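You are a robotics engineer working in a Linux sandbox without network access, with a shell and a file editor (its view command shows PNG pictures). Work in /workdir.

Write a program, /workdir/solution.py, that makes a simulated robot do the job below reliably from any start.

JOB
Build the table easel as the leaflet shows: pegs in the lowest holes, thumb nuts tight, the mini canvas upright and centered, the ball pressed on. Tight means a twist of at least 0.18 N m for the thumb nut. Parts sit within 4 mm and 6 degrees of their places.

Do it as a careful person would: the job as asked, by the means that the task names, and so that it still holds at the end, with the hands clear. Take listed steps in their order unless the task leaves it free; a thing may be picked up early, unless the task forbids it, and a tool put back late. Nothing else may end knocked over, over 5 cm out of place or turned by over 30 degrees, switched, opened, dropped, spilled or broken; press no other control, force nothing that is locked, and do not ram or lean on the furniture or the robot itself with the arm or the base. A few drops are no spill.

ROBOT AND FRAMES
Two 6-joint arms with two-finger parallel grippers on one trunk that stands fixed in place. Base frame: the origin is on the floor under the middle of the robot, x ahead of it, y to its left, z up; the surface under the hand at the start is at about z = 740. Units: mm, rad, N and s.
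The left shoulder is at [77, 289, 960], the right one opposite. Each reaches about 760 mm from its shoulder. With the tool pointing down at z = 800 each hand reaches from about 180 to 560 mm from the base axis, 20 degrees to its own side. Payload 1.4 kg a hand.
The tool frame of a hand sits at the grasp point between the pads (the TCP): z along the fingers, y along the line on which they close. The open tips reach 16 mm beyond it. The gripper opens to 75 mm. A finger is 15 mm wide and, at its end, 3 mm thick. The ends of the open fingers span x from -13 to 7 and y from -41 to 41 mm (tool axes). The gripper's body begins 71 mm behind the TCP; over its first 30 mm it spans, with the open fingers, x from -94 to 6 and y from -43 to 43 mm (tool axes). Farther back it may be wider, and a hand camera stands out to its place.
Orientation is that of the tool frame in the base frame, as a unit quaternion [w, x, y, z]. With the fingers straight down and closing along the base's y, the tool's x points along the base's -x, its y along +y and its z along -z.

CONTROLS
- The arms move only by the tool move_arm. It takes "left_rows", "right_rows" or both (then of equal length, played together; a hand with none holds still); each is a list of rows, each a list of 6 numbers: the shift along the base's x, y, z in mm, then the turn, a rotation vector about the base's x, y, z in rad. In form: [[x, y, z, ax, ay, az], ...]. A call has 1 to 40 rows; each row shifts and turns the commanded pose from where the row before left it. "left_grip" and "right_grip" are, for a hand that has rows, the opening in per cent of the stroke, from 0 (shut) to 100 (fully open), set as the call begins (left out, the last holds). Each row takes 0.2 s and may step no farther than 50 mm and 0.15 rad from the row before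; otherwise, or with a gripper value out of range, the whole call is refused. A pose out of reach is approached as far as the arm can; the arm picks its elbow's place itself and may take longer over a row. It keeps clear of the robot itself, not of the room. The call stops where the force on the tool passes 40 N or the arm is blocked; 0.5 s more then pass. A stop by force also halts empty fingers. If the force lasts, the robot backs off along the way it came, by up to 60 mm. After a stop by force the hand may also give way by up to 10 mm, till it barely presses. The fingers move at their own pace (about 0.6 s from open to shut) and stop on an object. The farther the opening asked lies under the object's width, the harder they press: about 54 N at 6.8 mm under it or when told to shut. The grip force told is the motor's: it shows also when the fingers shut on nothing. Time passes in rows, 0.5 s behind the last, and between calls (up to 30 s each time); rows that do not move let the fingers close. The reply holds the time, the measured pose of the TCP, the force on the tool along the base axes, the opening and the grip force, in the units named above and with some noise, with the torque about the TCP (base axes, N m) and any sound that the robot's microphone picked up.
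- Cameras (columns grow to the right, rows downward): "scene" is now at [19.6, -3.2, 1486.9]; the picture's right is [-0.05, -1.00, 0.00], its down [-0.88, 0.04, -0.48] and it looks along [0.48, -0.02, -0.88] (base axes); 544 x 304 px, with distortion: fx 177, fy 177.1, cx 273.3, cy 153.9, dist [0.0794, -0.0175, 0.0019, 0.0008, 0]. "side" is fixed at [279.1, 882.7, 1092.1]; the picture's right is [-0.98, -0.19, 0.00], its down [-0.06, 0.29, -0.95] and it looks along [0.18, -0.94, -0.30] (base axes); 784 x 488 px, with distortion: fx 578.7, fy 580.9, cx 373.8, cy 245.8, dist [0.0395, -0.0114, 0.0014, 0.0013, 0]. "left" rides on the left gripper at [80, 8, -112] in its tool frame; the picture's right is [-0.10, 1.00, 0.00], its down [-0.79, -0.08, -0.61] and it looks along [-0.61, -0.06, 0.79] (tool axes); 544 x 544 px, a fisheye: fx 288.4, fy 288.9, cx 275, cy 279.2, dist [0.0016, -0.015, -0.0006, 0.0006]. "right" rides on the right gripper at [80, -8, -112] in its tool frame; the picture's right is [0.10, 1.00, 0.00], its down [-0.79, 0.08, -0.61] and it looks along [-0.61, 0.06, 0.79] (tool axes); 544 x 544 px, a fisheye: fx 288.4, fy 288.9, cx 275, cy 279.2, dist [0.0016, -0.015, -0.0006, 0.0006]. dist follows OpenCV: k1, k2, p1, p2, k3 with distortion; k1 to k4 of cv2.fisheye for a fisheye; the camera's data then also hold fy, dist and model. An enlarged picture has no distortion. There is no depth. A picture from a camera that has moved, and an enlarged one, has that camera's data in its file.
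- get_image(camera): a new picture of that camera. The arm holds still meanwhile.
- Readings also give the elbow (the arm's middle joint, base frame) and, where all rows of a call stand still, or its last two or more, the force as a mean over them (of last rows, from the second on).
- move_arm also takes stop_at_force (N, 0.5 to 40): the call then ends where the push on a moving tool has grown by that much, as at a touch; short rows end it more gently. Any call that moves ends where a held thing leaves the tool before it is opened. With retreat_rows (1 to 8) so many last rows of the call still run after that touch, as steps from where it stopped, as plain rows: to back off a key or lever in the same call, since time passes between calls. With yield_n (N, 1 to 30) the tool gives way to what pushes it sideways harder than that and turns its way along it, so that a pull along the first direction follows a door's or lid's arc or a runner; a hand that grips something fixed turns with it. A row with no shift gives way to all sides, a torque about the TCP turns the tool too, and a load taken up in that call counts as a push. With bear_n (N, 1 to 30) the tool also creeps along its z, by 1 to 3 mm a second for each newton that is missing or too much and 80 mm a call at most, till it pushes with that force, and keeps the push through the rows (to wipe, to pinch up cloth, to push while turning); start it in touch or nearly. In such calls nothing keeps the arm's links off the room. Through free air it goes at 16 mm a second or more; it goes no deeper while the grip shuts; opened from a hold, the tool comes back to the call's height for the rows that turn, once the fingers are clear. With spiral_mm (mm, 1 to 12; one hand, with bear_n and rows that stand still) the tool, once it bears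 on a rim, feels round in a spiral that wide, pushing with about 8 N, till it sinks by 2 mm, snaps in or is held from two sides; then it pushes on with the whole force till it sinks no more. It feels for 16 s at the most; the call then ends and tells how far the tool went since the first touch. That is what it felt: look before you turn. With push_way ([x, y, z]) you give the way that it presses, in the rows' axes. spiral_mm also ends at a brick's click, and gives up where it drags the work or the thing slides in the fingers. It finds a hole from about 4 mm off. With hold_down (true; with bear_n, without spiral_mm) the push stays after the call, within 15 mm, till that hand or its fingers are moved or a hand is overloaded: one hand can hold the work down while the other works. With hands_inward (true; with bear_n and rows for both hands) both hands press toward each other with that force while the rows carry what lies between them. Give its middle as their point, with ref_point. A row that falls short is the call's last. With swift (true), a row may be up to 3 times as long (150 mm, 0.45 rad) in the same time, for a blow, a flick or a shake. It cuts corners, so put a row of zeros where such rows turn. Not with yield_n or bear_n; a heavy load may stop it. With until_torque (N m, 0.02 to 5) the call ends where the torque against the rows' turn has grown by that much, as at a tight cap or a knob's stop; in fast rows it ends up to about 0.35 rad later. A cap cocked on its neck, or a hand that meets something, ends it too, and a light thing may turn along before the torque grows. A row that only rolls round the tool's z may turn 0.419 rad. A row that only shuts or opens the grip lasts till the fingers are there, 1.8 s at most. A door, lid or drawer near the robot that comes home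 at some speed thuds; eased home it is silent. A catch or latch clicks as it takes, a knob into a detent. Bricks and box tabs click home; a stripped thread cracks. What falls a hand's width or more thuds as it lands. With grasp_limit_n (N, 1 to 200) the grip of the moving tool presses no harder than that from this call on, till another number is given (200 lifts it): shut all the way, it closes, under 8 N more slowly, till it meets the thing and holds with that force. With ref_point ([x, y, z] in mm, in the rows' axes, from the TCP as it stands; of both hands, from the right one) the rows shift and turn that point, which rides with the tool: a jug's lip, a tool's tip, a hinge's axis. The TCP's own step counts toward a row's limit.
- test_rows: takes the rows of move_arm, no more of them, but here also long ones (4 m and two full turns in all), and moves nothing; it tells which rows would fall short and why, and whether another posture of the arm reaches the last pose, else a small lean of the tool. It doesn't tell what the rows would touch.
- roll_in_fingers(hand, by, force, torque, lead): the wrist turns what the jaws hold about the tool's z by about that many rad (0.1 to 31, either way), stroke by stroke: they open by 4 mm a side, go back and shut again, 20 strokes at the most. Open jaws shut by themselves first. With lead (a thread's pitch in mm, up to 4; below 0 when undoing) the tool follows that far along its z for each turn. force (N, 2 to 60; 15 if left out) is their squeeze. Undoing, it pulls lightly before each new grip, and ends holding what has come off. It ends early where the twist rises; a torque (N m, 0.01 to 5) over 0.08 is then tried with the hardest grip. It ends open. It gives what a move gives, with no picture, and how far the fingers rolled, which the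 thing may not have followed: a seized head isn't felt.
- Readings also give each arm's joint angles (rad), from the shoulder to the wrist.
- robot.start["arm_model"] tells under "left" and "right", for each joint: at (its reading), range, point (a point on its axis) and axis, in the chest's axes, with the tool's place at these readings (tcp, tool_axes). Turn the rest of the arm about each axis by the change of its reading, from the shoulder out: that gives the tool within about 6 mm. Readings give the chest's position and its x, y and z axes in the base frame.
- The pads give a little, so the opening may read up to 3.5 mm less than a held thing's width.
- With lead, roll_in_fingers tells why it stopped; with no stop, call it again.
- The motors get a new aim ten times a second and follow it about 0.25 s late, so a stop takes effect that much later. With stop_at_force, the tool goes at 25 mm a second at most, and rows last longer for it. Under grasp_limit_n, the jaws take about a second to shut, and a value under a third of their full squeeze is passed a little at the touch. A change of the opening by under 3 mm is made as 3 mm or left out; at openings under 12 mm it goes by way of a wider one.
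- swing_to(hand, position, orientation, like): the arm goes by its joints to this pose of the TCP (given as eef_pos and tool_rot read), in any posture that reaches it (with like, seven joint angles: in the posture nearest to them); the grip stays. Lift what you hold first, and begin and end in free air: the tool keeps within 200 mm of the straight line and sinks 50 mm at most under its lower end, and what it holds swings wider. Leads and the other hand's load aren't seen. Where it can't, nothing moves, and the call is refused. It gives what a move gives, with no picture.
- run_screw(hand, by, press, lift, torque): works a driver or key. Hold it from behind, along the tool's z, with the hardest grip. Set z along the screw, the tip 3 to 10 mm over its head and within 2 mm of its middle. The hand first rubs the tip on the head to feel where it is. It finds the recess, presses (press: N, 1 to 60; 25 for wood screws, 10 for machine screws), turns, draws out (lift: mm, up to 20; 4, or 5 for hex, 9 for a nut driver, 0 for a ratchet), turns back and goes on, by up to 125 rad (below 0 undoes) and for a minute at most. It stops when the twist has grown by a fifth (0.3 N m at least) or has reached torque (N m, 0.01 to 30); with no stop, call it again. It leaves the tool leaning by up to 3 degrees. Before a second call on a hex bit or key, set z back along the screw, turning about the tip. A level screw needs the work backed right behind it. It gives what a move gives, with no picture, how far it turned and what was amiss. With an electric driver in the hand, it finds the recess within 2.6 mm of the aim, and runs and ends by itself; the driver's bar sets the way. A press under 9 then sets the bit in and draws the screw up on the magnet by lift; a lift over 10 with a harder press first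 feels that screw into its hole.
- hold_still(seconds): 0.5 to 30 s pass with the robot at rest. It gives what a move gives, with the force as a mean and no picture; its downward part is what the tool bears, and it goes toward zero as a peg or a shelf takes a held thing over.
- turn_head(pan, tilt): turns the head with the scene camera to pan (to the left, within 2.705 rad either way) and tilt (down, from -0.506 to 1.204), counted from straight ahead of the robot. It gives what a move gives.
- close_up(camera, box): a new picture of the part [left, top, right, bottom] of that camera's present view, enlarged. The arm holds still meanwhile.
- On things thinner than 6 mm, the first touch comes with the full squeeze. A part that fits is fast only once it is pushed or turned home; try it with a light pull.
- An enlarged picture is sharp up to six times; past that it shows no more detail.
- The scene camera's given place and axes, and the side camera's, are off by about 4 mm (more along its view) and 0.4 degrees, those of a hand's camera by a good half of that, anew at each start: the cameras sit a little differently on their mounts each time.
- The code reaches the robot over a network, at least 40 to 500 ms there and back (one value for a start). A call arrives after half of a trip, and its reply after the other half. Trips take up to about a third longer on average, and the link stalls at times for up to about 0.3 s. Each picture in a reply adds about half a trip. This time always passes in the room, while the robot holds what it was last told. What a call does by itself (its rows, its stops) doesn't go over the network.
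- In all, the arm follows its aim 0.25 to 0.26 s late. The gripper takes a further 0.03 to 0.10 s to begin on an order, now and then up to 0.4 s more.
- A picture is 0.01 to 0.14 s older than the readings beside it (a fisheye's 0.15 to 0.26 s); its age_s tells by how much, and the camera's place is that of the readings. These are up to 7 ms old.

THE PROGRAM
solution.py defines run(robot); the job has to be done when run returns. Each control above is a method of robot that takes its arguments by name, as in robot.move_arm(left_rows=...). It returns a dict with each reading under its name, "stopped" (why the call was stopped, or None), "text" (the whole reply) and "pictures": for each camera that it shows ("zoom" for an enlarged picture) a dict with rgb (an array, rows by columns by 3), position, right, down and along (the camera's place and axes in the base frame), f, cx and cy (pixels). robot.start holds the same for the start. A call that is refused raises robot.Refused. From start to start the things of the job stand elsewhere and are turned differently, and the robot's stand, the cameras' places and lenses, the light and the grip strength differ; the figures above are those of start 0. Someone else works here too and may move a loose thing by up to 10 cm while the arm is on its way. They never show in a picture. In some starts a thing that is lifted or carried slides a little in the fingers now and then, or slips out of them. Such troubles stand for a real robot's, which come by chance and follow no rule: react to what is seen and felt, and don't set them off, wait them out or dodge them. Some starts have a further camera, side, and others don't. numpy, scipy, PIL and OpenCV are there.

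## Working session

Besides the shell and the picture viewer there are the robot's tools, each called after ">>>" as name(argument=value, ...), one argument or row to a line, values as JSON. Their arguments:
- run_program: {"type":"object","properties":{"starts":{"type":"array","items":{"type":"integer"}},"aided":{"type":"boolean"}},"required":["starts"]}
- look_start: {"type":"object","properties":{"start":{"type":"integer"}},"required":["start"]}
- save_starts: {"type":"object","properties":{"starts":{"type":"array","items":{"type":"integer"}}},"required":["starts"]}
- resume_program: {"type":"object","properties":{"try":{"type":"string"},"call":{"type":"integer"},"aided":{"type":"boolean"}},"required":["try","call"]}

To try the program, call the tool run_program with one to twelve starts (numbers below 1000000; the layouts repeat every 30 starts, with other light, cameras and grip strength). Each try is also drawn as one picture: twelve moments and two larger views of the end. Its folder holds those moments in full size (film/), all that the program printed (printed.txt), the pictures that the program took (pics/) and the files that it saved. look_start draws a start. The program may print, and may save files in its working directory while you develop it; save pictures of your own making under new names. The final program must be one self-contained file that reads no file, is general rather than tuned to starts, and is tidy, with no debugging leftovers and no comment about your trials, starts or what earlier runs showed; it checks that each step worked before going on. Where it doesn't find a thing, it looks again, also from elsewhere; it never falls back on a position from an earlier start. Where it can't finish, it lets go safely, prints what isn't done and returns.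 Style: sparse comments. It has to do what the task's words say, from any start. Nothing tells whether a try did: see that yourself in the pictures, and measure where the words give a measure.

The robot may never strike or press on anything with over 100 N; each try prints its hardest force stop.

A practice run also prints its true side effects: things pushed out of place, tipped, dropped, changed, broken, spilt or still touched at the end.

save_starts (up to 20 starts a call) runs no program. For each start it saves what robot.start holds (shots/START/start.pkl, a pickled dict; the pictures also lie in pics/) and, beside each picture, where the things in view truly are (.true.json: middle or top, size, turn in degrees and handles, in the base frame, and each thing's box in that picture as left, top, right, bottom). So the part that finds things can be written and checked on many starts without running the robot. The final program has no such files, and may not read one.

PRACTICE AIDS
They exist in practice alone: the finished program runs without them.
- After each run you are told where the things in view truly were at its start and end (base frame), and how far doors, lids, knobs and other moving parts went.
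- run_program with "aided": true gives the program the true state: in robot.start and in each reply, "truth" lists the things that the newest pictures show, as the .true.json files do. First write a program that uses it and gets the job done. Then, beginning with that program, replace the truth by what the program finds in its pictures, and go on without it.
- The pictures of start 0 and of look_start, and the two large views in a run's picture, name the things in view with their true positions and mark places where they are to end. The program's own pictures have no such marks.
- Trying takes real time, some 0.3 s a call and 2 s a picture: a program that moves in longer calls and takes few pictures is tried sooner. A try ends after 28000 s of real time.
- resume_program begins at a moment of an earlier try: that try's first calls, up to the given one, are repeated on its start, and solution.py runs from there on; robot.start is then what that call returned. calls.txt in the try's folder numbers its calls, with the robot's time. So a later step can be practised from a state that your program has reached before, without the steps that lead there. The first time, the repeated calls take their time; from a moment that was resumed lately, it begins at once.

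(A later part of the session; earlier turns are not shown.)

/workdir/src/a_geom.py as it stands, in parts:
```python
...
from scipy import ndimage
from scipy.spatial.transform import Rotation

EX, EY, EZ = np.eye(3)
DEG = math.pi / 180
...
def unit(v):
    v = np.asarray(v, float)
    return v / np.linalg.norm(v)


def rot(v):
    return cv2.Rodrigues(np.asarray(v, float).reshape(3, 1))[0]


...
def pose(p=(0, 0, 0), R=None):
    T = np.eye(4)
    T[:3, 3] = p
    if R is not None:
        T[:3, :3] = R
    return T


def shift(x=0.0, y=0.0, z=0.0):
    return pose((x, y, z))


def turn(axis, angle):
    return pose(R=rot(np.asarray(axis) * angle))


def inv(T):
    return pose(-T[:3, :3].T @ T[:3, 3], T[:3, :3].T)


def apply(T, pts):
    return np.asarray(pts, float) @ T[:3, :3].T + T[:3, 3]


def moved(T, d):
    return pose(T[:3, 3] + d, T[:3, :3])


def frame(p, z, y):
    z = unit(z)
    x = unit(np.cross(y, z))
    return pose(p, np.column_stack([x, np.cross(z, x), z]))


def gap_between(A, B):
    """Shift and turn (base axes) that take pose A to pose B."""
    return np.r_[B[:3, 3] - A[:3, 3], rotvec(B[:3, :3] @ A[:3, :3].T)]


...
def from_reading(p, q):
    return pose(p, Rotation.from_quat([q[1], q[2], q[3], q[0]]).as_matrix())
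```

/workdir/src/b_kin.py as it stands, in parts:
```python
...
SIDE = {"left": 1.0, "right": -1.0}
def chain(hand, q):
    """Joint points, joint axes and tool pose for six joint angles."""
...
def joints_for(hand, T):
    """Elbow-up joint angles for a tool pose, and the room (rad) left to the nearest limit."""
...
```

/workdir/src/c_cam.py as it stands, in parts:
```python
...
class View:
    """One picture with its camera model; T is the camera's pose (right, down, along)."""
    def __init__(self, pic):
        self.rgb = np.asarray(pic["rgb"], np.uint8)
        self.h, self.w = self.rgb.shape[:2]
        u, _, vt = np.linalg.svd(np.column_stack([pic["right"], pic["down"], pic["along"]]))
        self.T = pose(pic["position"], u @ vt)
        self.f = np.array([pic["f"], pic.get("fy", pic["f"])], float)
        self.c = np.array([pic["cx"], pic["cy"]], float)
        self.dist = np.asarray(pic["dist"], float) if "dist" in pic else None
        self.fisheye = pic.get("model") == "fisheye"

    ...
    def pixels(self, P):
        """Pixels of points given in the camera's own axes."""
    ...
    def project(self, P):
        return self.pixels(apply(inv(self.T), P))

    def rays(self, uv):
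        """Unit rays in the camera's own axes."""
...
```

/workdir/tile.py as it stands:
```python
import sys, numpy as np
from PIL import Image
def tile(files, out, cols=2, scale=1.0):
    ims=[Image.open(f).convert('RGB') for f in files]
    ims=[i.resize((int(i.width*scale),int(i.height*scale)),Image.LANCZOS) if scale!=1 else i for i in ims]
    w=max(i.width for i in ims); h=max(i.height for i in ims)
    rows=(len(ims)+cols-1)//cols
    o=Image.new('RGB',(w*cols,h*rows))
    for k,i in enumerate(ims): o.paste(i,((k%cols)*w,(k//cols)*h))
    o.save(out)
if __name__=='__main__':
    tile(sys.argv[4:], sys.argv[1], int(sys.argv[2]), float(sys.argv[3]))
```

View /workdir/tmp/a.png

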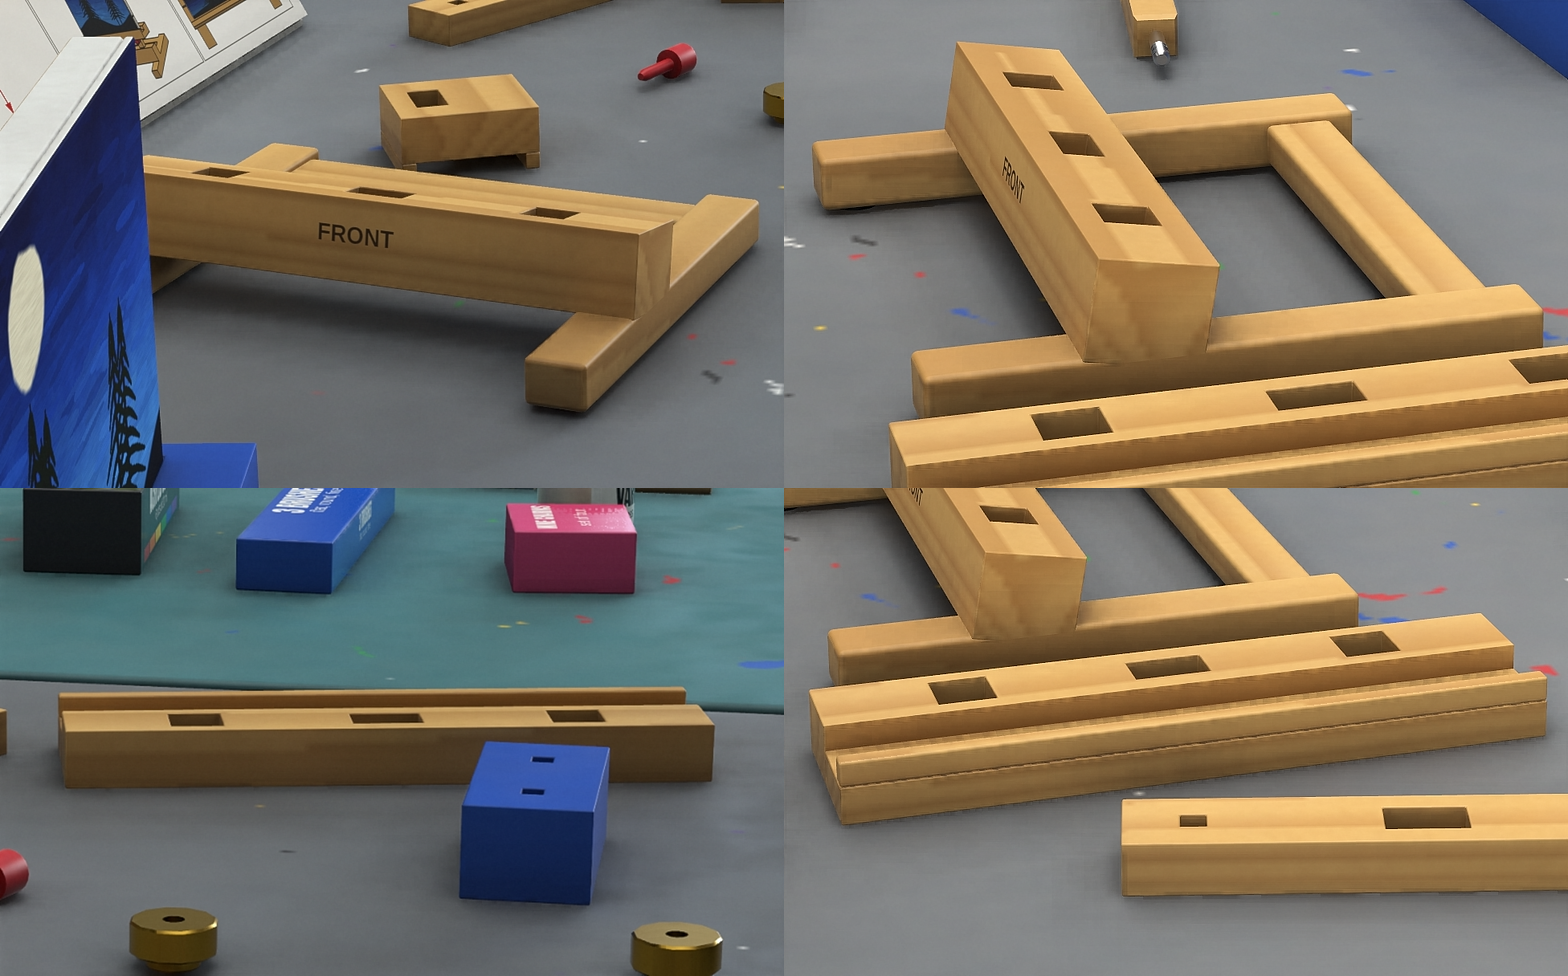

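View /workdir/tmp/b.png

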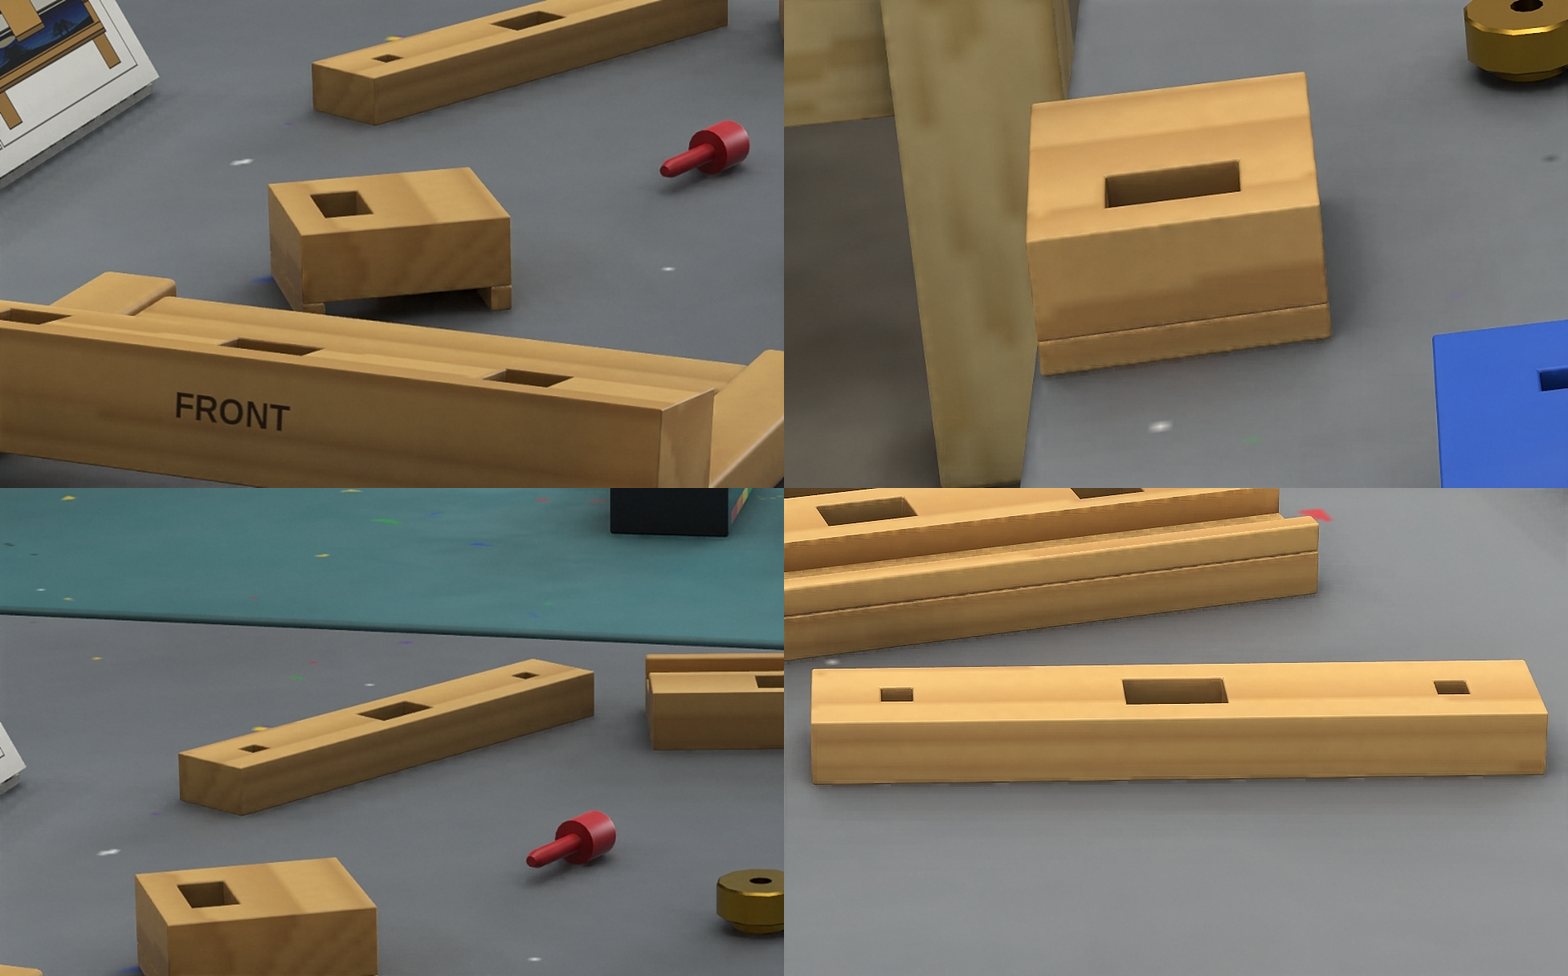

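```bash
cd /workdir; cat > meas.py <<'EOF'
import pickle,sys
for f in ('a_geom','b_kin','c_cam'): exec(open(f'src/{f}.py').read())
np.set_printoptions(precision=1,suppress=True,linewidth=160)
Z={s:pickle.load(open(f'runs/005_start{s}/zooms.pkl','rb')) for s in (0,2)}
def bp(s,i,ref,pts,obj=None):
    """ref: (uv, local xyz) pairs fix a shift of the object; pts: (uv, axis, value) -> local point"""
    c,t,p=Z[s][i-2]; v=View(p); t=obj or t
    T=pose((t['centre'][0],t['centre'][1],740),rot(EZ*t['yaw']*DEG))
    from scipy.optimize import least_squares
    def Tx(x): return T@pose(x[:3],rot(x[3:]))
    r=least_squares(lambda x:np.r_[np.concatenate([v.project(apply(Tx(x),q))-uv for uv,q in ref]),x[:3]/5,x[3:]/[.007,.007,.012]],np.zeros(6))
    C=inv(Tx(r.x))@v.T
    print('ref res',r.fun[:-6])
    for name,uv,ax,val in pts:
        d=C[:3,:3]@v.rays(uv); print(' ',name,C[:3,3]+d*(val-C[ax,3])/d[ax])
if __name__=='__main__':
    o=784
    print('base start2')
    bp(2,2,[((912-o,354),(105,-87.5,16)),((1545-o,312),(105,87.5,16)),((813-o,143),(-105,-87.5,16))][:0]+[((1342-o,94),(-105,87.5,16)),((813-o,142),(-105,-87.5,16)),((1543-o,312),(105,87.5,16)),((924-o,378),(105,-87.5,16))],
       [('beam tf near',(1099-o,261),0,95),('beam tb near',(1219-o,266),0,95),('beam bf near',(1086-o,361),0,95),('beam bb near',(1207-o,351),0,95),
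        ('beam tf far',(958-o,42),0,-95),('beam tb far',(1060-o,50),0,-95),('foot in',(913-o,353),2,16),('foot bot',(820-o,208),1,-87.5),('foot in far',(819-o,158),2,16),
        ('bar a',(1268-o,127),2,14),('bar b',(1330-o,122),2,14),('bar c',(1272-o,165),2,0),
        ('h1',(1093-o,204),2,46.5),('h1',(1161-o,225),2,44.5),('h2',(1047-o,132),2,46.2),('h2',(1105-o,155),2,44.5),('h3',(1003-o,72),2,46.5),('h3',(1064-o,90),2,44.5)])
    print('ledge start2')
    bp(2,5,[((843-o,825-488),(-110,-28,0)),((1546-o,736-488),(110,-28,0)),((809-o,690-488),(-110,28,20)),((1482-o,614-488),(110,28,20))],
       [('rear top front',(829-o,725-488),0,-110),('groove',(829-o,750-488),0,-110),('lip top back',(836-o,760-488),0,-110),('lip top front',(839-o,767-488),0,-110),('lip seam',(841-o,787-488),0,-110),
        ('h1',(929-o,683-488),2,20),('h1',(999-o,699-488),2,20),('h2',(1126-o,663-488),2,20),('h2',(1212-o,673-488),2,20),('h3',(1331-o,637-488),2,20),('h3',(1399-o,651-488),2,20)])
    print('rail start2')
    bp(2,6,[((812-o,668-488),(-85,14.5,16)),((811-o,724-488),(-85,-14.5,16)),((1548-o,712-488),(85,-14.5,16)),((1525-o,660-488),(85,14.5,16))],
       [('h1',(880-o,689-488),2,16),('h1',(913-o,701-488),2,16),('h2',(1122-o,680-488),2,16),('h2',(1228-o,702-488),2,16),('h3',(1433-o,682-488),2,16),('h3',(1470-o,693-488),2,16)])
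    print('clamp start2')
    bp(2,9,[((1032-o,104),(25,-29,27)),((1305-o,72),(-25,-29,27)),((1027-o,242),(25,29,27)),((1319-o,204),(-25,29,27))],
       [('h',(1105-o,177),2,27),('h',(1241-o,191),2,27),('seam',(1038-o,342),1,29),('bot',(1041-o,375),1,29)])
    print('clamp start0')
    bp(0,9,[((268,184),(25,29,27)),((302,236),(-25,29,27)),((510,217),(-25,-29,27)),((471,167),(25,-29,27))],
       [('h',(310,194),2,27),('h',(374,212),2,27),('lip1',(325,303),0,-25),('lip2',(490,288),0,-25),('bot',(511,309),0,-25)])
EOF
python3 meas.py; A=runs/005_start0/pics; B=runs/005_start2/pics; python3 tile.py tmp/a.png 2 1 $A/003_zoom.png $B/003_zoom.png $A/004_zoom.png $B/007_zoom.png  $B/004_zoom.png $B/008_zoom.png
```

```text
base start2
ref res [-2.7  0.8  2.5 -0.8  1.8 -0.6 -1.6  0.7]
  beam tf near [ 95.  -36.9  40.5]
  beam tb near [95.  -3.5 35.5]
  beam bf near [ 95.  -41.2  11.9]
  beam bb near [95.  -7.3 11. ]
  beam tf far [-95.  -41.9  48.3]
  beam tb far [-95.   -8.9  42.8]
  foot in [ 86.  -86.9  16. ]
  foot bot [-102.3  -87.5   -5.8]
  foot in far [-87.7 -88.7  16. ]
  bar a [-84.   57.3  14. ]
  bar b [-83.4  78.2  14. ]
  bar c [-86.2  59.1   0. ]
  h1 [ 65.7 -32.1  46.5]
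  h1 [ 82.5 -16.7  44.5]
  h2 [ -2.2 -31.6  46.2]
  h2 [ 18.7 -18.6  44.5]
  h3 [-64.5 -33.1  46.5]
  h3 [-46.9 -17.4  44.5]
ledge start2
ref res [-0.1  0.2  0.3  0.3  0.3 -0.2 -0.6 -0.3]
  rear top front [-110.    -9.7   23.9]
  groove [-110.    -7.4   15. ]
  lip top back [-110.   -20.4   17.3]
  lip top front [-110.   -25.6   17.4]
  lip seam [-110.   -27.7   12. ]
  h1 [-74.   22.7  20. ]
  h1 [-56.1   4.1  20. ]
  h2 [-11.9  20.7  20. ]
  h2 [11.5  5.  20. ]
  h3 [56.4 22.9 20. ]
  h3 [73.1  5.3 20. ]
rail start2
ref res [ 0.1  1.  -0.1 -1.1  0.2  0.7 -0.2 -0.6]
  h1 [-69.   3.  16.]
  h1 [-61.4  -3.7  16. ]
  h2 [-11.9   6.1  16. ]
  h2 [11.8 -6.5 16. ]
  h3 [61.1  2.7 16. ]
  h3 [68.8 -3.5 16. ]
clamp start2
ref res [-0.1  0.4  0.2 -0.1 -0.3 -0.5  0.3  0.3]
  h [11.8  6.7 27. ]
  h [-11.7  19.6  27. ]
  seam [25.  29.   7.2]
  bot [25.2 29.   0.7]
clamp start0
ref res [ 0.2  0.2 -0.9 -0.3  1.3  0.  -0.5 -0. ]
  h [12.3 19.5 27. ]
  h [-9.5  5.9 27. ]
  lip1 [-25.   23.1   7.4]
  lip2 [-25.  -22.6   7.2]
  bot [-25.  -28.4   0.6]
```

View /workdir/tmp/a.png

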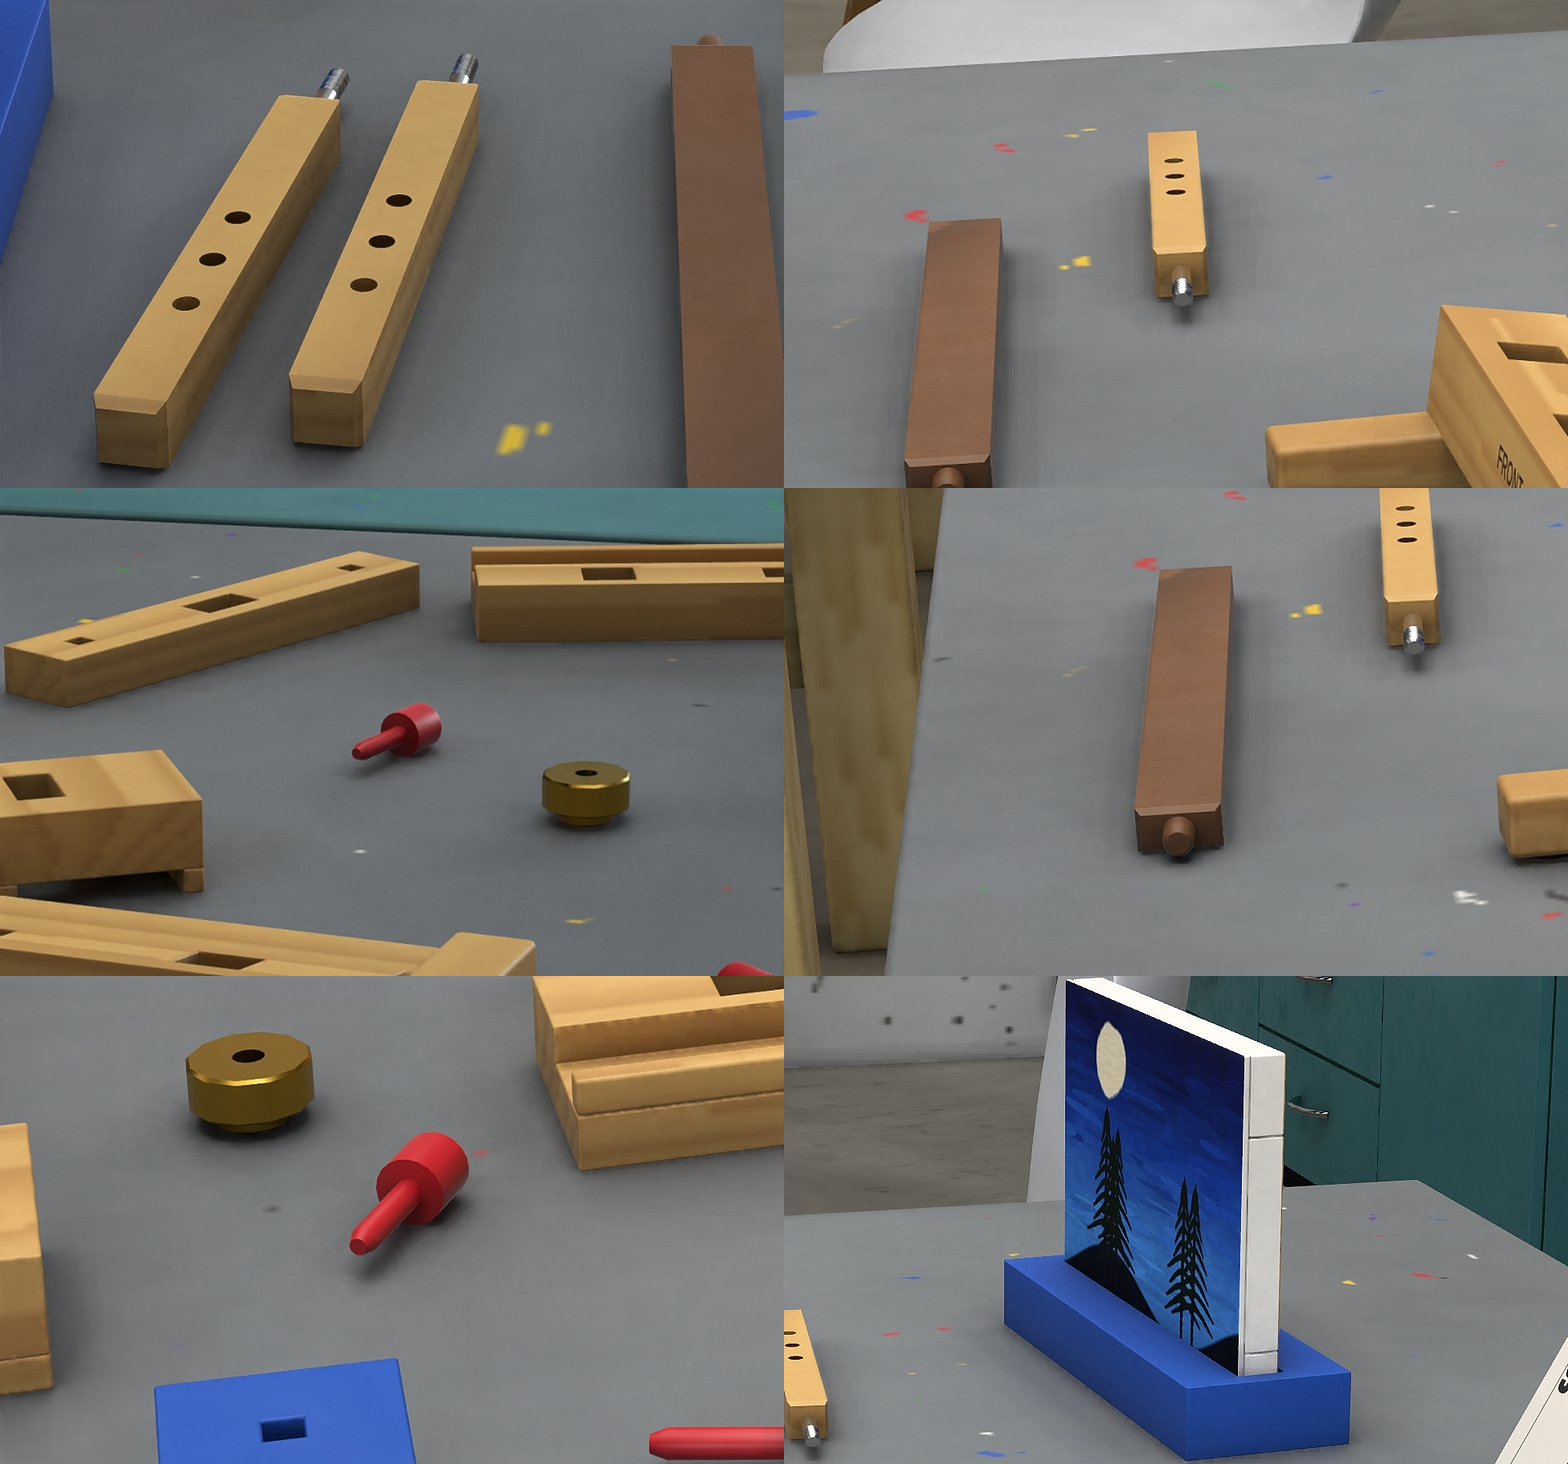

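```bash
cd /workdir; sed -i 's/^from scipy.spatial.transform import Rotation/from scipy.spatial import ConvexHull, cKDTree\nfrom scipy.spatial.transform import Rotation/' src/a_geom.py
cat > src/d_shape.py <<'EOF'


# ---------------------------------------------------------------- shapes

GREY, WOOD, BROWN, RED, BRASS, BLUE, WHITE, STEEL, BLACK = range(9)
CHROMA = np.array([[0, 0], [.28, .12], [.23, .15], [.48, .5], [.4, .1], [-.42, -.12], [.02, .01], [0, 0], [0, 0]])
SHARP, ROUND, RIM, HIDDEN = range(4)


class Shape:
    """Convex solids with the edges that a camera can see on them."""

    def __init__(self, tint):
        self.tint = tint
        self.verts, self.planes = np.zeros((0, 3)), np.zeros((0, 4))
        self.first, self.tints, self.hulls = [], [], []
        self.edges, self.sides, self.kinds = [], [], []

    def solid(self, pts, tint=None, T=np.eye(4), seen=True, smooth=0.7):
        pts = apply(T, pts)
        hull = ConvexHull(pts)
        eq, base = hull.equations, len(self.verts)
        for i, simplex in enumerate(hull.simplices):
            for k, j in enumerate(hull.neighbors[i]):
                cos = eq[i, :3] @ eq[j, :3]
                if j > i and cos < 0.99999 and seen:
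                    self.edges.append(np.delete(simplex, k) + base)
                    self.sides.append([eq[i, :3], eq[j, :3]])
                    self.kinds.append(SHARP if cos < smooth else ROUND)
        self.first.append(len(self.planes))
        self.tints.append(self.tint if tint is None else tint)
        self.hulls.append(pts)
        self.planes = np.vstack([self.planes, np.unique(eq.round(5), axis=0)])
        self.verts = np.vstack([self.verts, pts])
        return self

    def box(self, xs, ys, zs, **kw):
        return self.solid([(x, y, z) for x in xs for y in ys for z in zs], **kw)

    def bar(self, levels, **kw):
        """Rectangular sections (half width, half depth, z) joined along z."""
        return self.solid([(sx * a, sy * b, z) for a, b, z in levels for sx in (-1, 1) for sy in (-1, 1)], **kw)

    def lathe(self, levels, n=20, **kw):
        a = np.arange(n) * 2 * math.pi / n
        grow = 2 / (1 + math.cos(math.pi / n))
        return self.solid([(grow * r * math.cos(t), grow * r * math.sin(t), z) for r, z in levels for t in a], **kw)

    def rim(self, pts, T):
        """The mouth of a hole: a loop in the plane z = 0 of T, anticlockwise seen from +z."""
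        base, n = len(self.verts), len(pts)
        pts = np.array([(x, y, 0.0) for x, y in pts])
        for i in range(n):
            inward = unit(np.cross(EZ, pts[(i + 1) % n] - pts[i]))
            self.edges.append(np.array([i, (i + 1) % n]) + base)
            self.sides.append([T[:3, 2], T[:3, :3] @ inward])
            self.kinds.append(RIM)
        self.verts = np.vstack([self.verts, apply(T, pts)])
        return self

    def slot(self, a, b, T):
        return self.rim([(-a, -b), (a, -b), (a, b), (-a, b)], T)

    def bore(self, r, T):
        return self.rim([(r * math.cos(t), r * math.sin(t)) for t in np.arange(16) * math.pi / 8], T)

    def done(self):
        self.edges = np.array(self.edges, int).reshape(-1, 2)
        self.sides = np.array(self.sides, float).reshape(-1, 2, 3)
        self.kinds, self.tints = np.array(self.kinds, int), np.array(self.tints, int)
        self.centre = (self.verts.min(0) + self.verts.max(0)) / 2
        self.radius = np.linalg.norm(self.verts - self.centre, axis=1).max()
        return self

    def cast(self, origin, rays):
        """Distance, normal and tint where rays (own axes) first meet the shape."""
        n, d = self.planes[:, :3], self.planes[:, 3]
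        den = rays @ n.T
        den[np.abs(den) < 1e-9] = 1e-9
        t = -(n @ origin + d) / den
        entry = np.where(den < 0, t, -np.inf)
        near = np.maximum.reduceat(entry, self.first, axis=1)
        far = np.minimum.reduceat(np.where(den > 0, t, np.inf), self.first, axis=1)
        near = np.where((near < far) & (near > 0), near, np.inf)
        which = near.argmin(1)
        dist = near[np.arange(len(rays)), which]
        face = np.abs(entry - np.where(np.isfinite(dist), dist, 0)[:, None]).argmin(1)
        return dist, n[face], self.tints[which]

    def distance(self, pts):
        """A lower bound of the points' distance from the shape, negative inside."""
        d = pts @ self.planes[:, :3].T + self.planes[:, 3]
        return np.maximum.reduceat(d, self.first, axis=1).min(1)
EOF
cat > src/f_fit.py <<'EOF'


# ---------------------------------------------------------------- fitting shapes to pictures

class Node:
    """A frame hung on a parent. play (6 x k) spans its uncertain shift and turn about `pivot`, in its own axes."""

    def __init__(self, T, parent=None, shape=None, play=None, pivot=None):
        self.T, self.parent, self.shape = np.array(T, float), parent, shape
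        self.loosen(play, pivot)

    def loosen(self, play=None, pivot=None):
        play = np.zeros(6) if play is None else np.asarray(play, float)
        if play.ndim == 1:
            play = np.diag(play * (1, 1, 1, DEG, DEG, DEG))[:, play > 0]
        self.play, self.pivot = play, np.zeros(3) if pivot is None else np.asarray(pivot, float)
        self.x = np.zeros(play.shape[1])
        return self

    def local(self):
        if not self.x.size:
            return self.T
        d = self.play @ self.x
        R = rot(d[3:])
        return self.T @ pose(d[:3] + self.pivot - R @ self.pivot, R)

    def world(self):
        return self.local() if self.parent is None else self.parent.world() @ self.local()

    def line(self):
        return [self] + ([] if self.parent is None else self.parent.line())


def first_hit(bodies, C, rays):
    """What rays from the camera C meet first: distance, normal (camera axes) and tint."""
    dist, normal, tint = np.full(len(rays), np.inf), np.zeros((len(rays), 3)), np.full(len(rays), GREY)
    for body in bodies:
        M = inv(body.world()) @ C
        own = rays @ M[:3, :3].T
        to = body.shape.centre - M[:3, 3]
        k = np.flatnonzero(to @ to - np.maximum(own @ to, 0) ** 2 < body.shape.radius ** 2)
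        if k.size:
            d, n, t = body.shape.cast(M[:3, 3], own[k])
            closer = d < dist[k]
            k = k[closer]
            dist[k], normal[k], tint[k] = d[closer], n[closer] @ M[:3, :3], t[closer]
    return dist, normal, tint


class Trace:
    """Points on the visible edges of one body in one view, and the picture's edges near each of them."""

    def __init__(self, view, body, bodies, reach, most=420):
        self.view, self.body = view, body
        shape, C = body.shape, view.node.world()
        M = inv(C) @ body.world()
        a, b = shape.verts[shape.edges[:, 0]], shape.verts[shape.edges[:, 1]]
        to_eye = inv(M)[:3, 3] - (a + b) / 2
        to_eye /= np.linalg.norm(to_eye, axis=1, keepdims=True)
        facing = np.einsum("ijk,ik->ij", shape.sides, to_eye)
        fronts = (facing > 0).sum(1)
        live = np.where(shape.kinds == RIM, facing[:, 0] > 0.15, np.where(shape.kinds == SHARP, fronts > 0, fronts == 1))
        e = np.flatnonzero(live)
        steps = np.maximum(1, (np.linalg.norm(b[e] - a[e], axis=1) / 0.5).astype(int))
        part = (np.arange(steps.sum()) - np.repeat(np.cumsum(steps) - steps, steps) + 0.5) / np.repeat(steps, steps)
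        e, steps = np.repeat(e, steps), np.repeat(steps, steps)
        P = a[e] + (b[e] - a[e]) * part[:, None]
        Pc = apply(M, P)
        uv = view.pixels(Pc)
        along = view.pixels(apply(M, P + (b[e] - a[e]) / steps[:, None])) - uv
        length = np.linalg.norm(along, axis=1)
        ok = (Pc[:, 2] > 0.35 * np.linalg.norm(Pc, axis=1)) & (uv > 4).all(1) & (uv < (view.w - 5, view.h - 5)).all(1)
        run = np.cumsum(length * ok)
        self.pace = max(2.5, run[-1] / most) if run.size else 2.5
        k = np.flatnonzero(np.diff(np.floor(run / self.pace), prepend=0) > 0)
        e, P, Pc, uv, part = e[k], P[k], Pc[k], uv[k], part[k]
        along = along[k] / length[k, None]
        across = along[:, ::-1] * (-1, 1)

        depth = np.linalg.norm(Pc, axis=1)
        rays = np.vstack([Pc / depth[:, None], view.rays(uv - 1.2 * across), view.rays(uv + 1.2 * across)])
        dist, normal, tint = (v.reshape(3, len(P), *v.shape[1:]) for v in first_hit(bodies, C, rays))
        rim = shape.kinds[e] == RIM
        self.colour = CHROMA[tint[2]] - CHROMA[tint[1]]
        self.shade = (tint[1] == BLACK) * 1.0 - (tint[2] == BLACK)
        inward = view.pixels(apply(M, P + 0.1 * shape.sides[e, 1])) - uv
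        self.shade[rim] = -np.sign((inward * across).sum(1))[rim]
        self.colour[rim] = 0
        crease = (normal[1] * normal[2]).sum(1) < 0.85
        step = np.abs(np.minimum(dist[1], 1e4) - np.minimum(dist[2], 1e4)) > 6 + 8 * depth / view.f[0]
        self.worth = np.where(rim | (tint[1] != tint[2]), 1.0, np.where(crease, 0.6, 0.3 * step))
        clear = (dist[0] > depth - 0.8) & (np.minimum(dist[1], dist[2]) > depth - 3 - 10 * depth / view.f[0])
        k = np.flatnonzero(clear & (self.worth > 0))
        self.edge, self.part, self.P, self.uv, self.across = e[k], part[k], P[k], uv[k], across[k]
        self.colour, self.shade, self.worth = self.colour[k], self.shade[k], self.worth[k]
        self.scale = view.f[0] / depth[k]
        self.at, self.score = np.zeros((len(k), 5)), np.zeros((len(k), 5))
        if k.size:
            self._search(along[k], reach)

    def _search(self, along, reach):
        s = np.arange(-2 * int(reach + 4), 2 * int(reach + 4) + 1) * 0.5
        line = self.uv[:, None] + s[None, :, None] * self.across[:, None]
        rgb = sum(cv2.remap(self.view.smooth, (line + t * along[:, None]).astype(np.float32), None, cv2.INTER_LINEAR,
                            borderMode=cv2.BORDER_REPLICATE) for t in (-1.3, 0, 1.3)) / 3
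        slope = np.linalg.norm(ndimage.gaussian_filter1d(rgb, 1.5, axis=1, order=1), axis=2)
        total = rgb.sum(2) + 24
        chroma = np.stack([rgb[..., 0] - rgb[..., 2], rgb[..., 0] - rgb[..., 1]], -1) / total[..., None]
        d_light = np.log(np.roll(total, -3, 1) / np.roll(total, 3, 1))
        d_chroma = np.roll(chroma, -4, 1) - np.roll(chroma, 4, 1)
        size = (self.colour ** 2).sum(1)[:, None]
        match = (d_chroma * self.colour[:, None]).sum(2) / np.maximum(size, 1e-6)
        plain = np.where(self.shade[:, None] == 0, np.abs(d_light) / 0.2, d_light * self.shade[:, None] / 0.3)
        plain = np.clip(plain, 0, 1)
        score = np.where(size > 0.02, np.clip(2.0 * match, 0, 1) * 0.85 + 0.15 * plain * (match > -0.1), 0.8 * plain)
        left, right = np.roll(slope, 1, 1), np.roll(slope, -1, 1)
        peak = (slope > left) & (slope >= right) & (slope > 0.7) & (np.abs(s) <= reach)
        score = score * peak * np.sqrt(slope / ndimage.maximum_filter1d(slope + 1e-6, 9, axis=1))
        best = np.argsort(-score * (1 - 0.3 * np.abs(s) / reach), axis=1)[:, :5]
        fine = s + 0.25 * (left - right) / np.minimum(left - 2 * slope + right, -1e-6)
        self.at, self.score = np.take_along_axis(fine, best, 1), np.take_along_axis(score, best, 1)

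    def offsets(self):
        M = inv(self.view.node.world()) @ self.body.world()
        return ((self.view.pixels(apply(M, self.P)) - self.uv) * self.across).sum(1)


class Fit:
    """Moves the loose nodes until the targets' edges lie on the edges in the views."""

    def __init__(self, views, targets, others=(), reach=6.0, rounds=3):
        bodies = list(targets) + [b for b in others if b not in targets]
        chained = [n for b in list(targets) + [v.node for v in views] for n in b.line()]
        self.nodes = [n for n in dict.fromkeys(chained) if n.x.size]
        self.cuts = np.cumsum([0] + [n.x.size for n in self.nodes])
        self.cov = np.eye(self.cuts[-1])
        for i in range(rounds):
            self.traces = []
            for v in views:
                for b in targets:
                    far = np.linalg.norm(apply(b.world(), b.shape.centre) - v.node.world()[:3, 3])
                    span = float(np.clip(reach * 0.35 ** i * v.f[0] / far, 3, 60))
                    t = Trace(v, b, bodies, span)
                    t.span = span
                    self.traces.append(t)
            self._solve(i == 0)

    def _put(self, x):
        for n, a, b in zip(self.nodes, self.cuts, self.cuts[1:]):
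            n.x = x[a:b].copy()

    def _solve(self, wide):
        def stack(f):
            return np.concatenate([f(t) for t in self.traces])

        x0 = np.concatenate([np.zeros(0)] + [n.x for n in self.nodes])
        at, score, worth = stack(lambda t: t.at), stack(lambda t: t.score), stack(lambda t: t.worth)
        span = stack(lambda t: np.full(len(t.P), t.span))
        floor = stack(lambda t: np.maximum(0.6, 0.14 * t.scale))
        weight = worth * stack(lambda t: np.minimum(1.0, t.pace / t.scale / 3) * 0.5)
        J = np.zeros((len(at), len(x0)))
        for i in range(len(x0)):
            self._put(x0 + 1e-3 * np.eye(len(x0))[i])
            J[:, i] = stack(Trace.offsets) * 1e3

        def agreement(d, sigma):
            r = at - (J @ d)[:, None]
            return r, score * np.exp(-0.5 * (r / sigma[:, None]) ** 2)

        def settle(d, spreads):
            H = np.eye(len(x0))
            for spread in spreads:
                sigma = np.maximum(span * spread, floor)
                r, p = agreement(d, sigma)
                p = p / (p.sum(1, keepdims=True) + 0.15) * (weight / sigma ** 2)[:, None]
                H = (J.T * p.sum(1)) @ J + np.eye(len(x0))
                d = d + np.linalg.solve(H, J.T @ (p * r).sum(1) - x0 - d)
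            merit = 2 * weight @ agreement(d, 1.5 * floor)[1].max(1, initial=0) - 0.5 * (x0 + d) @ (x0 + d)
            return merit, d, H

        tries = [settle(np.zeros(len(x0)), np.geomspace(top, 0.02, 14)) for top in (0.6, 0.3, 0.12)]
        if wide and len(at) and len(x0):
            rng = np.random.default_rng(0)
            seeds = rng.normal(size=(200, len(x0))) * rng.uniform(0.3, 1.5, (200, 1))
            seeds /= np.maximum(1, np.sqrt(((seeds @ J.T / span) ** 2).mean(1)) / 0.6)[:, None]
            rank = [weight @ agreement(d, np.maximum(0.15 * span, floor))[1].max(1) for d in seeds]
            tries += [settle(seeds[i], np.geomspace(0.2, 0.02, 12)) for i in np.argsort(rank)[-8:]]
        self.merit, d, H = max(tries, key=lambda t: t[0])
        self._put(x0 + d)
        self.cov = np.linalg.inv(H)
        hit, i = agreement(d, 1.8 * floor)[1].max(1, initial=0), 0
        for t in self.traces:
            t.hit, i = hit[i:i + len(t.P)], i + len(t.P)

    def quality(self, body, rims=False):
        """The share of a body's expected edges that were found (or of its holes' rims)."""
        found = expected = 0.0
        for t in self.traces:
            if t.body is body:
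                w = t.worth ** 2 * t.pace * (body.shape.kinds[t.edge] == RIM if rims else 1)
                found, expected = found + w @ np.minimum(t.hit / 0.6, 1), expected + w.sum()
        return found / (expected + 8)

    def spread(self, f):
        """The covariance of a vector function of the nodes' poses."""
        x0 = np.concatenate([np.zeros(0)] + [n.x for n in self.nodes])
        f0, G = f(), []
        for i in range(len(x0)):
            self._put(x0 + 1e-3 * np.eye(len(x0))[i])
            G.append((f() - f0) * 1e3)
        self._put(x0)
        G = np.array(G).reshape(len(x0), len(f0))
        return G.T @ self.cov @ G
EOF
python3 - <<'EOF'
import re
s=open('/workdir/src/c_cam.py').read()
s=s.replace('''        self.h, self.w = self.rgb.shape[:2]
''','''        self.smooth = self.rgb.astype(np.float32)
        self.h, self.w = self.rgb.shape[:2]
''')
open('/workdir/src/c_cam.py','w').write(s)
EOF
cat > geo.py <<'EOF'
# parametric models for measuring
G=dict(lean=8.0, by=-22.0, bz=45.6, bw=17.0, bh=34.0, bl=95.0, fi=85.0, fh=16.0, r0=58.0, r1=78.0, rh=14.0, s=65.0, sa=8.5, sb=8.5, ma=11.8, mb=6.8,
  l_y=13.5,l_a=9.0,l_b=9.0,l_ma=11.8,l_mb=6.8,l_w=28.0,l_r=-1.0,l_g=12.0,l_lip=-23.0,l_lh=18.0,
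  r_w=14.5,r_a=3.7,r_ma=11.8,r_mb=6.6,
  c_y=13.2,c_a=11.8,c_b=6.6,c_lip=23.0,c_lh=7.0,c_h=27.0,c_w=29.0,
  u_len=150.0,u_c=1.5,u_cz=3.0,u_tc=1.5,u_tcz=1.5,u_h0=42.0,u_dh=18.0,u_r=3.4,u_sr=3.0,u_top=176.0,
  m_len=246.0,m_cx=2.5,m_cy=1.5,m_cz=6.0,m_tc=1.0,m_r=4.0,m_top=256.0,
  p_h=14.0,p_r=3.0,p_t=4.0,p_tr=2.0,p_len=38.0,
  n_r=13.0,n_z=4.0,n_cr=9.0,n_hr=3.0,n_c=1.0,n_h=14.0,b_r=13.0,b_z=10.0)
def models(g):
    g=type('g',(),g); M={}
    B=shift(0,g.by,g.bz)@turn(EX,-g.lean*DEG)
    s=Shape(WOOD).box((-g.bl,g.bl),(-g.bw,g.bw),(-g.bh,0),T=B)
    for k in(-1,1): s.box((k*g.fi,k*105),(-87.5,87.5),(0,g.fh)).slot(g.sa,g.sb,B@shift(k*g.s))
    s.box((-g.fi,g.fi),(g.r0,g.r1),(0,g.rh)).slot(g.ma,g.mb,B); M['easel base']=s
    s=Shape(WOOD).box((-110,110),(g.l_r,g.l_w),(0,20)).box((-110,110),(-g.l_w,g.l_r),(0,g.l_g)).box((-110,110),(-g.l_w,g.l_lip),(g.l_g,g.l_lh)).slot(g.l_ma,g.l_mb,shift(0,g.l_y,20))
    for k in(-1,1): s.slot(g.l_a,g.l_b,shift(k*g.s,g.l_y,20))
    M['canvas ledge']=s
    s=Shape(WOOD).box((-85,85),(-g.r_w,g.r_w),(0,16)).slot(g.r_ma,g.r_mb,shift(0,0,16))
    for k in(-1,1): s.slot(g.r_a,g.r_a,shift(k*g.s,0,16))
    M['cross rail']=s
    s=Shape(WOOD).box((-25,25),(-g.c_w,g.c_w),(g.c_lh,g.c_h)).slot(g.c_a,g.c_b,shift(0,g.c_y,g.c_h))
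    for k in(-1,1): s.box((-25,25),(k*g.c_lip,k*g.c_w),(0,g.c_lh))
    M['canvas clamp']=s
    s=Shape(WOOD).bar([(8-g.u_c,8-g.u_c,0),(8,8,g.u_cz),(8,8,g.u_len-g.u_tcz),(8-g.u_tc,8-g.u_tc,g.u_len)],smooth=.8).lathe([(g.u_sr,g.u_len),(g.u_sr,g.u_top)],n=12,tint=STEEL)
    for i in range(3):
        for k in(-1,1): s.bore(g.u_r,shift(0,k*8,g.u_h0+i*g.u_dh)@turn(EX,-k*math.pi/2))
    M['easel upright']=s
    M['easel mast']=Shape(BROWN).bar([(11-g.m_cx,6-g.m_cy,0),(11,6,g.m_cz),(11,6,g.m_len-g.m_tc),(11-g.m_tc,6-g.m_tc,g.m_len)],smooth=.8).lathe([(g.m_r,g.m_len),(g.m_r,g.m_top)],n=16)
    M['ledge peg']=Shape(RED).lathe([(7,0),(7,g.p_h)]).lathe([(g.p_r,g.p_h),(g.p_r,g.p_len-g.p_t),(g.p_tr,g.p_len)],n=16)
    M['thumb nut']=Shape(BRASS).lathe([(g.n_r,g.n_z),(g.n_r,g.n_h-g.n_c),(g.n_r-g.n_c,g.n_h)],n=24,smooth=.8).lathe([(g.n_cr,0),(g.n_cr,g.n_z)]).bore(g.n_hr,shift(0,0,g.n_h))
    M['mast ball']=Shape(RED).lathe([(g.b_r*math.cos(a),g.b_z+g.b_r*math.sin(a)) for a in np.linspace(-.87,1.5,12)],n=24)
    return {k:v.done() for k,v in M.items()}
def truth_pose(t):
    T=pose(t['centre'],rot(EZ*t['yaw']*DEG)@rot(EX*t['tilt']*DEG))
    return T@shift(0,0,-t['size'][2]/2)
def overlay(fit,view,scale=1):
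    im=cv2.resize(view.rgb,None,fx=scale,fy=scale,interpolation=cv2.INTER_CUBIC)
    for t in fit.traces:
        if t.view is not view: continue
        uv=t.uv+t.offsets()[:,None]*t.across
        for p,h in zip((uv+.5)*scale-.5,t.hit):
            cv2.circle(im,tuple(int(round(c*16)) for c in p),14,(0,255,0) if h>.3 else (255,0,255),-1,cv2.LINE_AA,4)
    return im
EOF
cat > exp3.py <<'EOF'

import pickle
MOUNT={'left':pose((80,8,-112),np.array([[-.0998,.995,0],[-.787,-.079,-.612],[-.609,-.061,.791]]).T),'right':pose((80,-8,-112),np.array([[.0998,.995,0],[-.787,.079,-.612],[-.609,.061,.791]]).T)}
def run(robot):
    st=dict(robot.start); truth=st['truth']
    cmd={h:from_reading(st[h+'_eef_pos'],st[h+'_tool_rot']) for h in SIDE}
    mount={h:inv(cmd[h])@View(st['pictures'][h]).T for h in SIDE}
    def goq(h,T):
        q0=joints_for(h,cmd[h])[0]; q1=joints_for(h,T)[0]
        n=int(np.abs(q1-q0).max()/0.07)+2; rows=[]
        for i in range(1,n+1):
            Ti=chain(h,q0+(q1-q0)*i/n)[2]; rows.append(list(gap_between(cmd[h],Ti))); cmd[h]=Ti
        while rows:
            r=robot.move_arm(**{h+'_rows':rows[:40]}); rows=rows[40:]
        return r
    rng=np.random.default_rng(1); out=[]
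    home={h:chain(h,np.array([-0.7,0,1.5,1.4,1.57,0]))[2] for h in SIDE}
    for h in SIDE: goq(h,home[h])
    plan=[('right','easel base',6,230),('right','canvas ledge',2,200),('right','cross rail',1,190),('right','canvas clamp',3,190),('right','thumb nut',2,190),('right','ledge peg',2,190),('right','mast ball',2,190),('left','easel base',6,230),('left','easel upright',3,190),('left','easel mast',2,220)]
    last='right'
    for h,name,n,d in plan:
        if h!=last: goq(last,home[last]); last=h
        t=[t for t in truth if t['name']==name][0]; c=np.array(t['centre'])
        for i in range(n):
            for _ in range(20000):
                w=unit(np.r_[rng.normal(size=2)*.8,1]); dd=d+rng.uniform(20,90)
                C=frame(c+dd*w,-w,rng.normal(size=3))@turn(EX,rng.uniform(.25,.4)*-1)
                T=C@inv(mount[h]); q,room=joints_for(h,T)
                P=chain(h,q)[0]
                if room>.1 and T[2,3]>(930 if T[1,3]>150 and T[0,3]>430 else 860) and P[4,2]>930 and T[0,3]<620 and T[2,2]<-.5: break
            else: print('none',name); continue
            hi=moved(cmd[h],EZ*max(0,950-cmd[h][2,3]))
            if joints_for(h,hi)[1]>0: goq(h,hi)
            r=goq(h,T); r=robot.hold_still(seconds=0.5)
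            v=View(st['pictures'][h]); v.T=from_reading(r[h+'_eef_pos'],r[h+'_tool_rot'])@mount[h]
            pics=[]
            if name=='easel base': pics.append(robot.get_image(camera=h)['pictures'][h])
            m=v.project(c); k=np.clip(288*max(t['size'])/2/dd+25,45,130)
            pics.append(robot.close_up(camera=h,box=[int(x) for x in np.r_[m-k,m+k]])['pictures']['zoom'])
            out.append(dict(hand=h,name=name,r={k:v for k,v in r.items() if k!='pictures'},pics=pics))
    pickle.dump((truth,out,mount),open('views.pkl','wb'))
EOF
cat src/a_geom.py src/b_kin.py src/c_cam.py exp3.py > solution.py
```

```text
(no output)
```

>>> run_program(
  starts=[3],
  aided=true,
)

```text
start 3: the program ran to its end; ended at 222 s after 128 calls; force stops 0; side effects: none; picture: runs/006_start3/film.png
truly, at the start (base frame, mm): easel base middle [486.0, 133.0, 764.0], turned -156.0 degrees; easel upright middle [363.0, 415.0, 748.0], turned 0.0 degrees; ledge peg middle [492.0, -24.0, 747.0], turned -146.0 degrees; easel upright middle [436.0, 426.0, 748.0], turned 24.0 degrees; ledge peg middle [395.0, -169.0, 747.0], turned 33.0 degrees; canvas ledge middle [410.0, -91.0, 750.0], turned 179.0 degrees; cross rail middle [527.0, -323.0, 748.0], turned 169.0 degrees; easel mast middle [302.0, 467.0, 746.0], turned 3.0 degrees; mini canvas middle [600.0, 466.0, 821.0], turned -121.0 degrees; canvas clamp middle [589.0, -83.0, 753.0], turned 146.0 degrees; thumb nut middle [445.0, -241.0, 747.0], turned -155.0 degrees; thumb nut middle [311.0, -10.0, 747.0], turned 108.0 degrees; mast ball middle [389.0, -232.0, 751.0], turned 161.0 degrees; peg holder middle [310.0, -200.0, 755.0], turned -90.0 degrees
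truly, at the end (base frame, mm): easel base middle [486.0, 133.0, 764.0], turned -156.0 degrees; easel upright middle [363.0, 415.0, 748.0], turned 0.0 degrees; ledge peg middle [492.0, -24.0, 747.0], turned -146.0 degrees; easel upright middle [436.0, 426.0, 748.0], turned 24.0 degrees; ledge peg middle [395.0, -169.0, 747.0], turned 33.0 degrees; canvas ledge middle [410.0, -91.0, 750.0], turned 179.0 degrees; cross rail middle [527.0, -323.0, 748.0], turned 169.0 degrees; easel mast middle [302.0, 467.0, 746.0], turned 3.0 degrees; mini canvas middle [600.0, 466.0, 821.0], turned -121.0 degrees; canvas clamp middle [589.0, -83.0, 753.0], turned 146.0 degrees; thumb nut middle [445.0, -241.0, 747.0], turned -155.0 degrees; thumb nut middle [311.0, -10.0, 747.0], turned 108.0 degrees; mast ball middle [389.0, -232.0, 751.0], turned 161.0 degrees; wine charm box middle [330.0, -640.0, 753.0], turned -82.0 degrees; varnish jar middle [330.0, -740.0, 760.0], turned -90.0 degrees; brush box middle [440.0, -680.0, 751.0], turned -92.0 degrees
```

```bash
cd /workdir; cat runs/006_start3/printed.txt; python3 tile.py tmp/a.png 6 0.45 runs/006_start3/pics/*_zoom.png
```

```text
(no output)
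```

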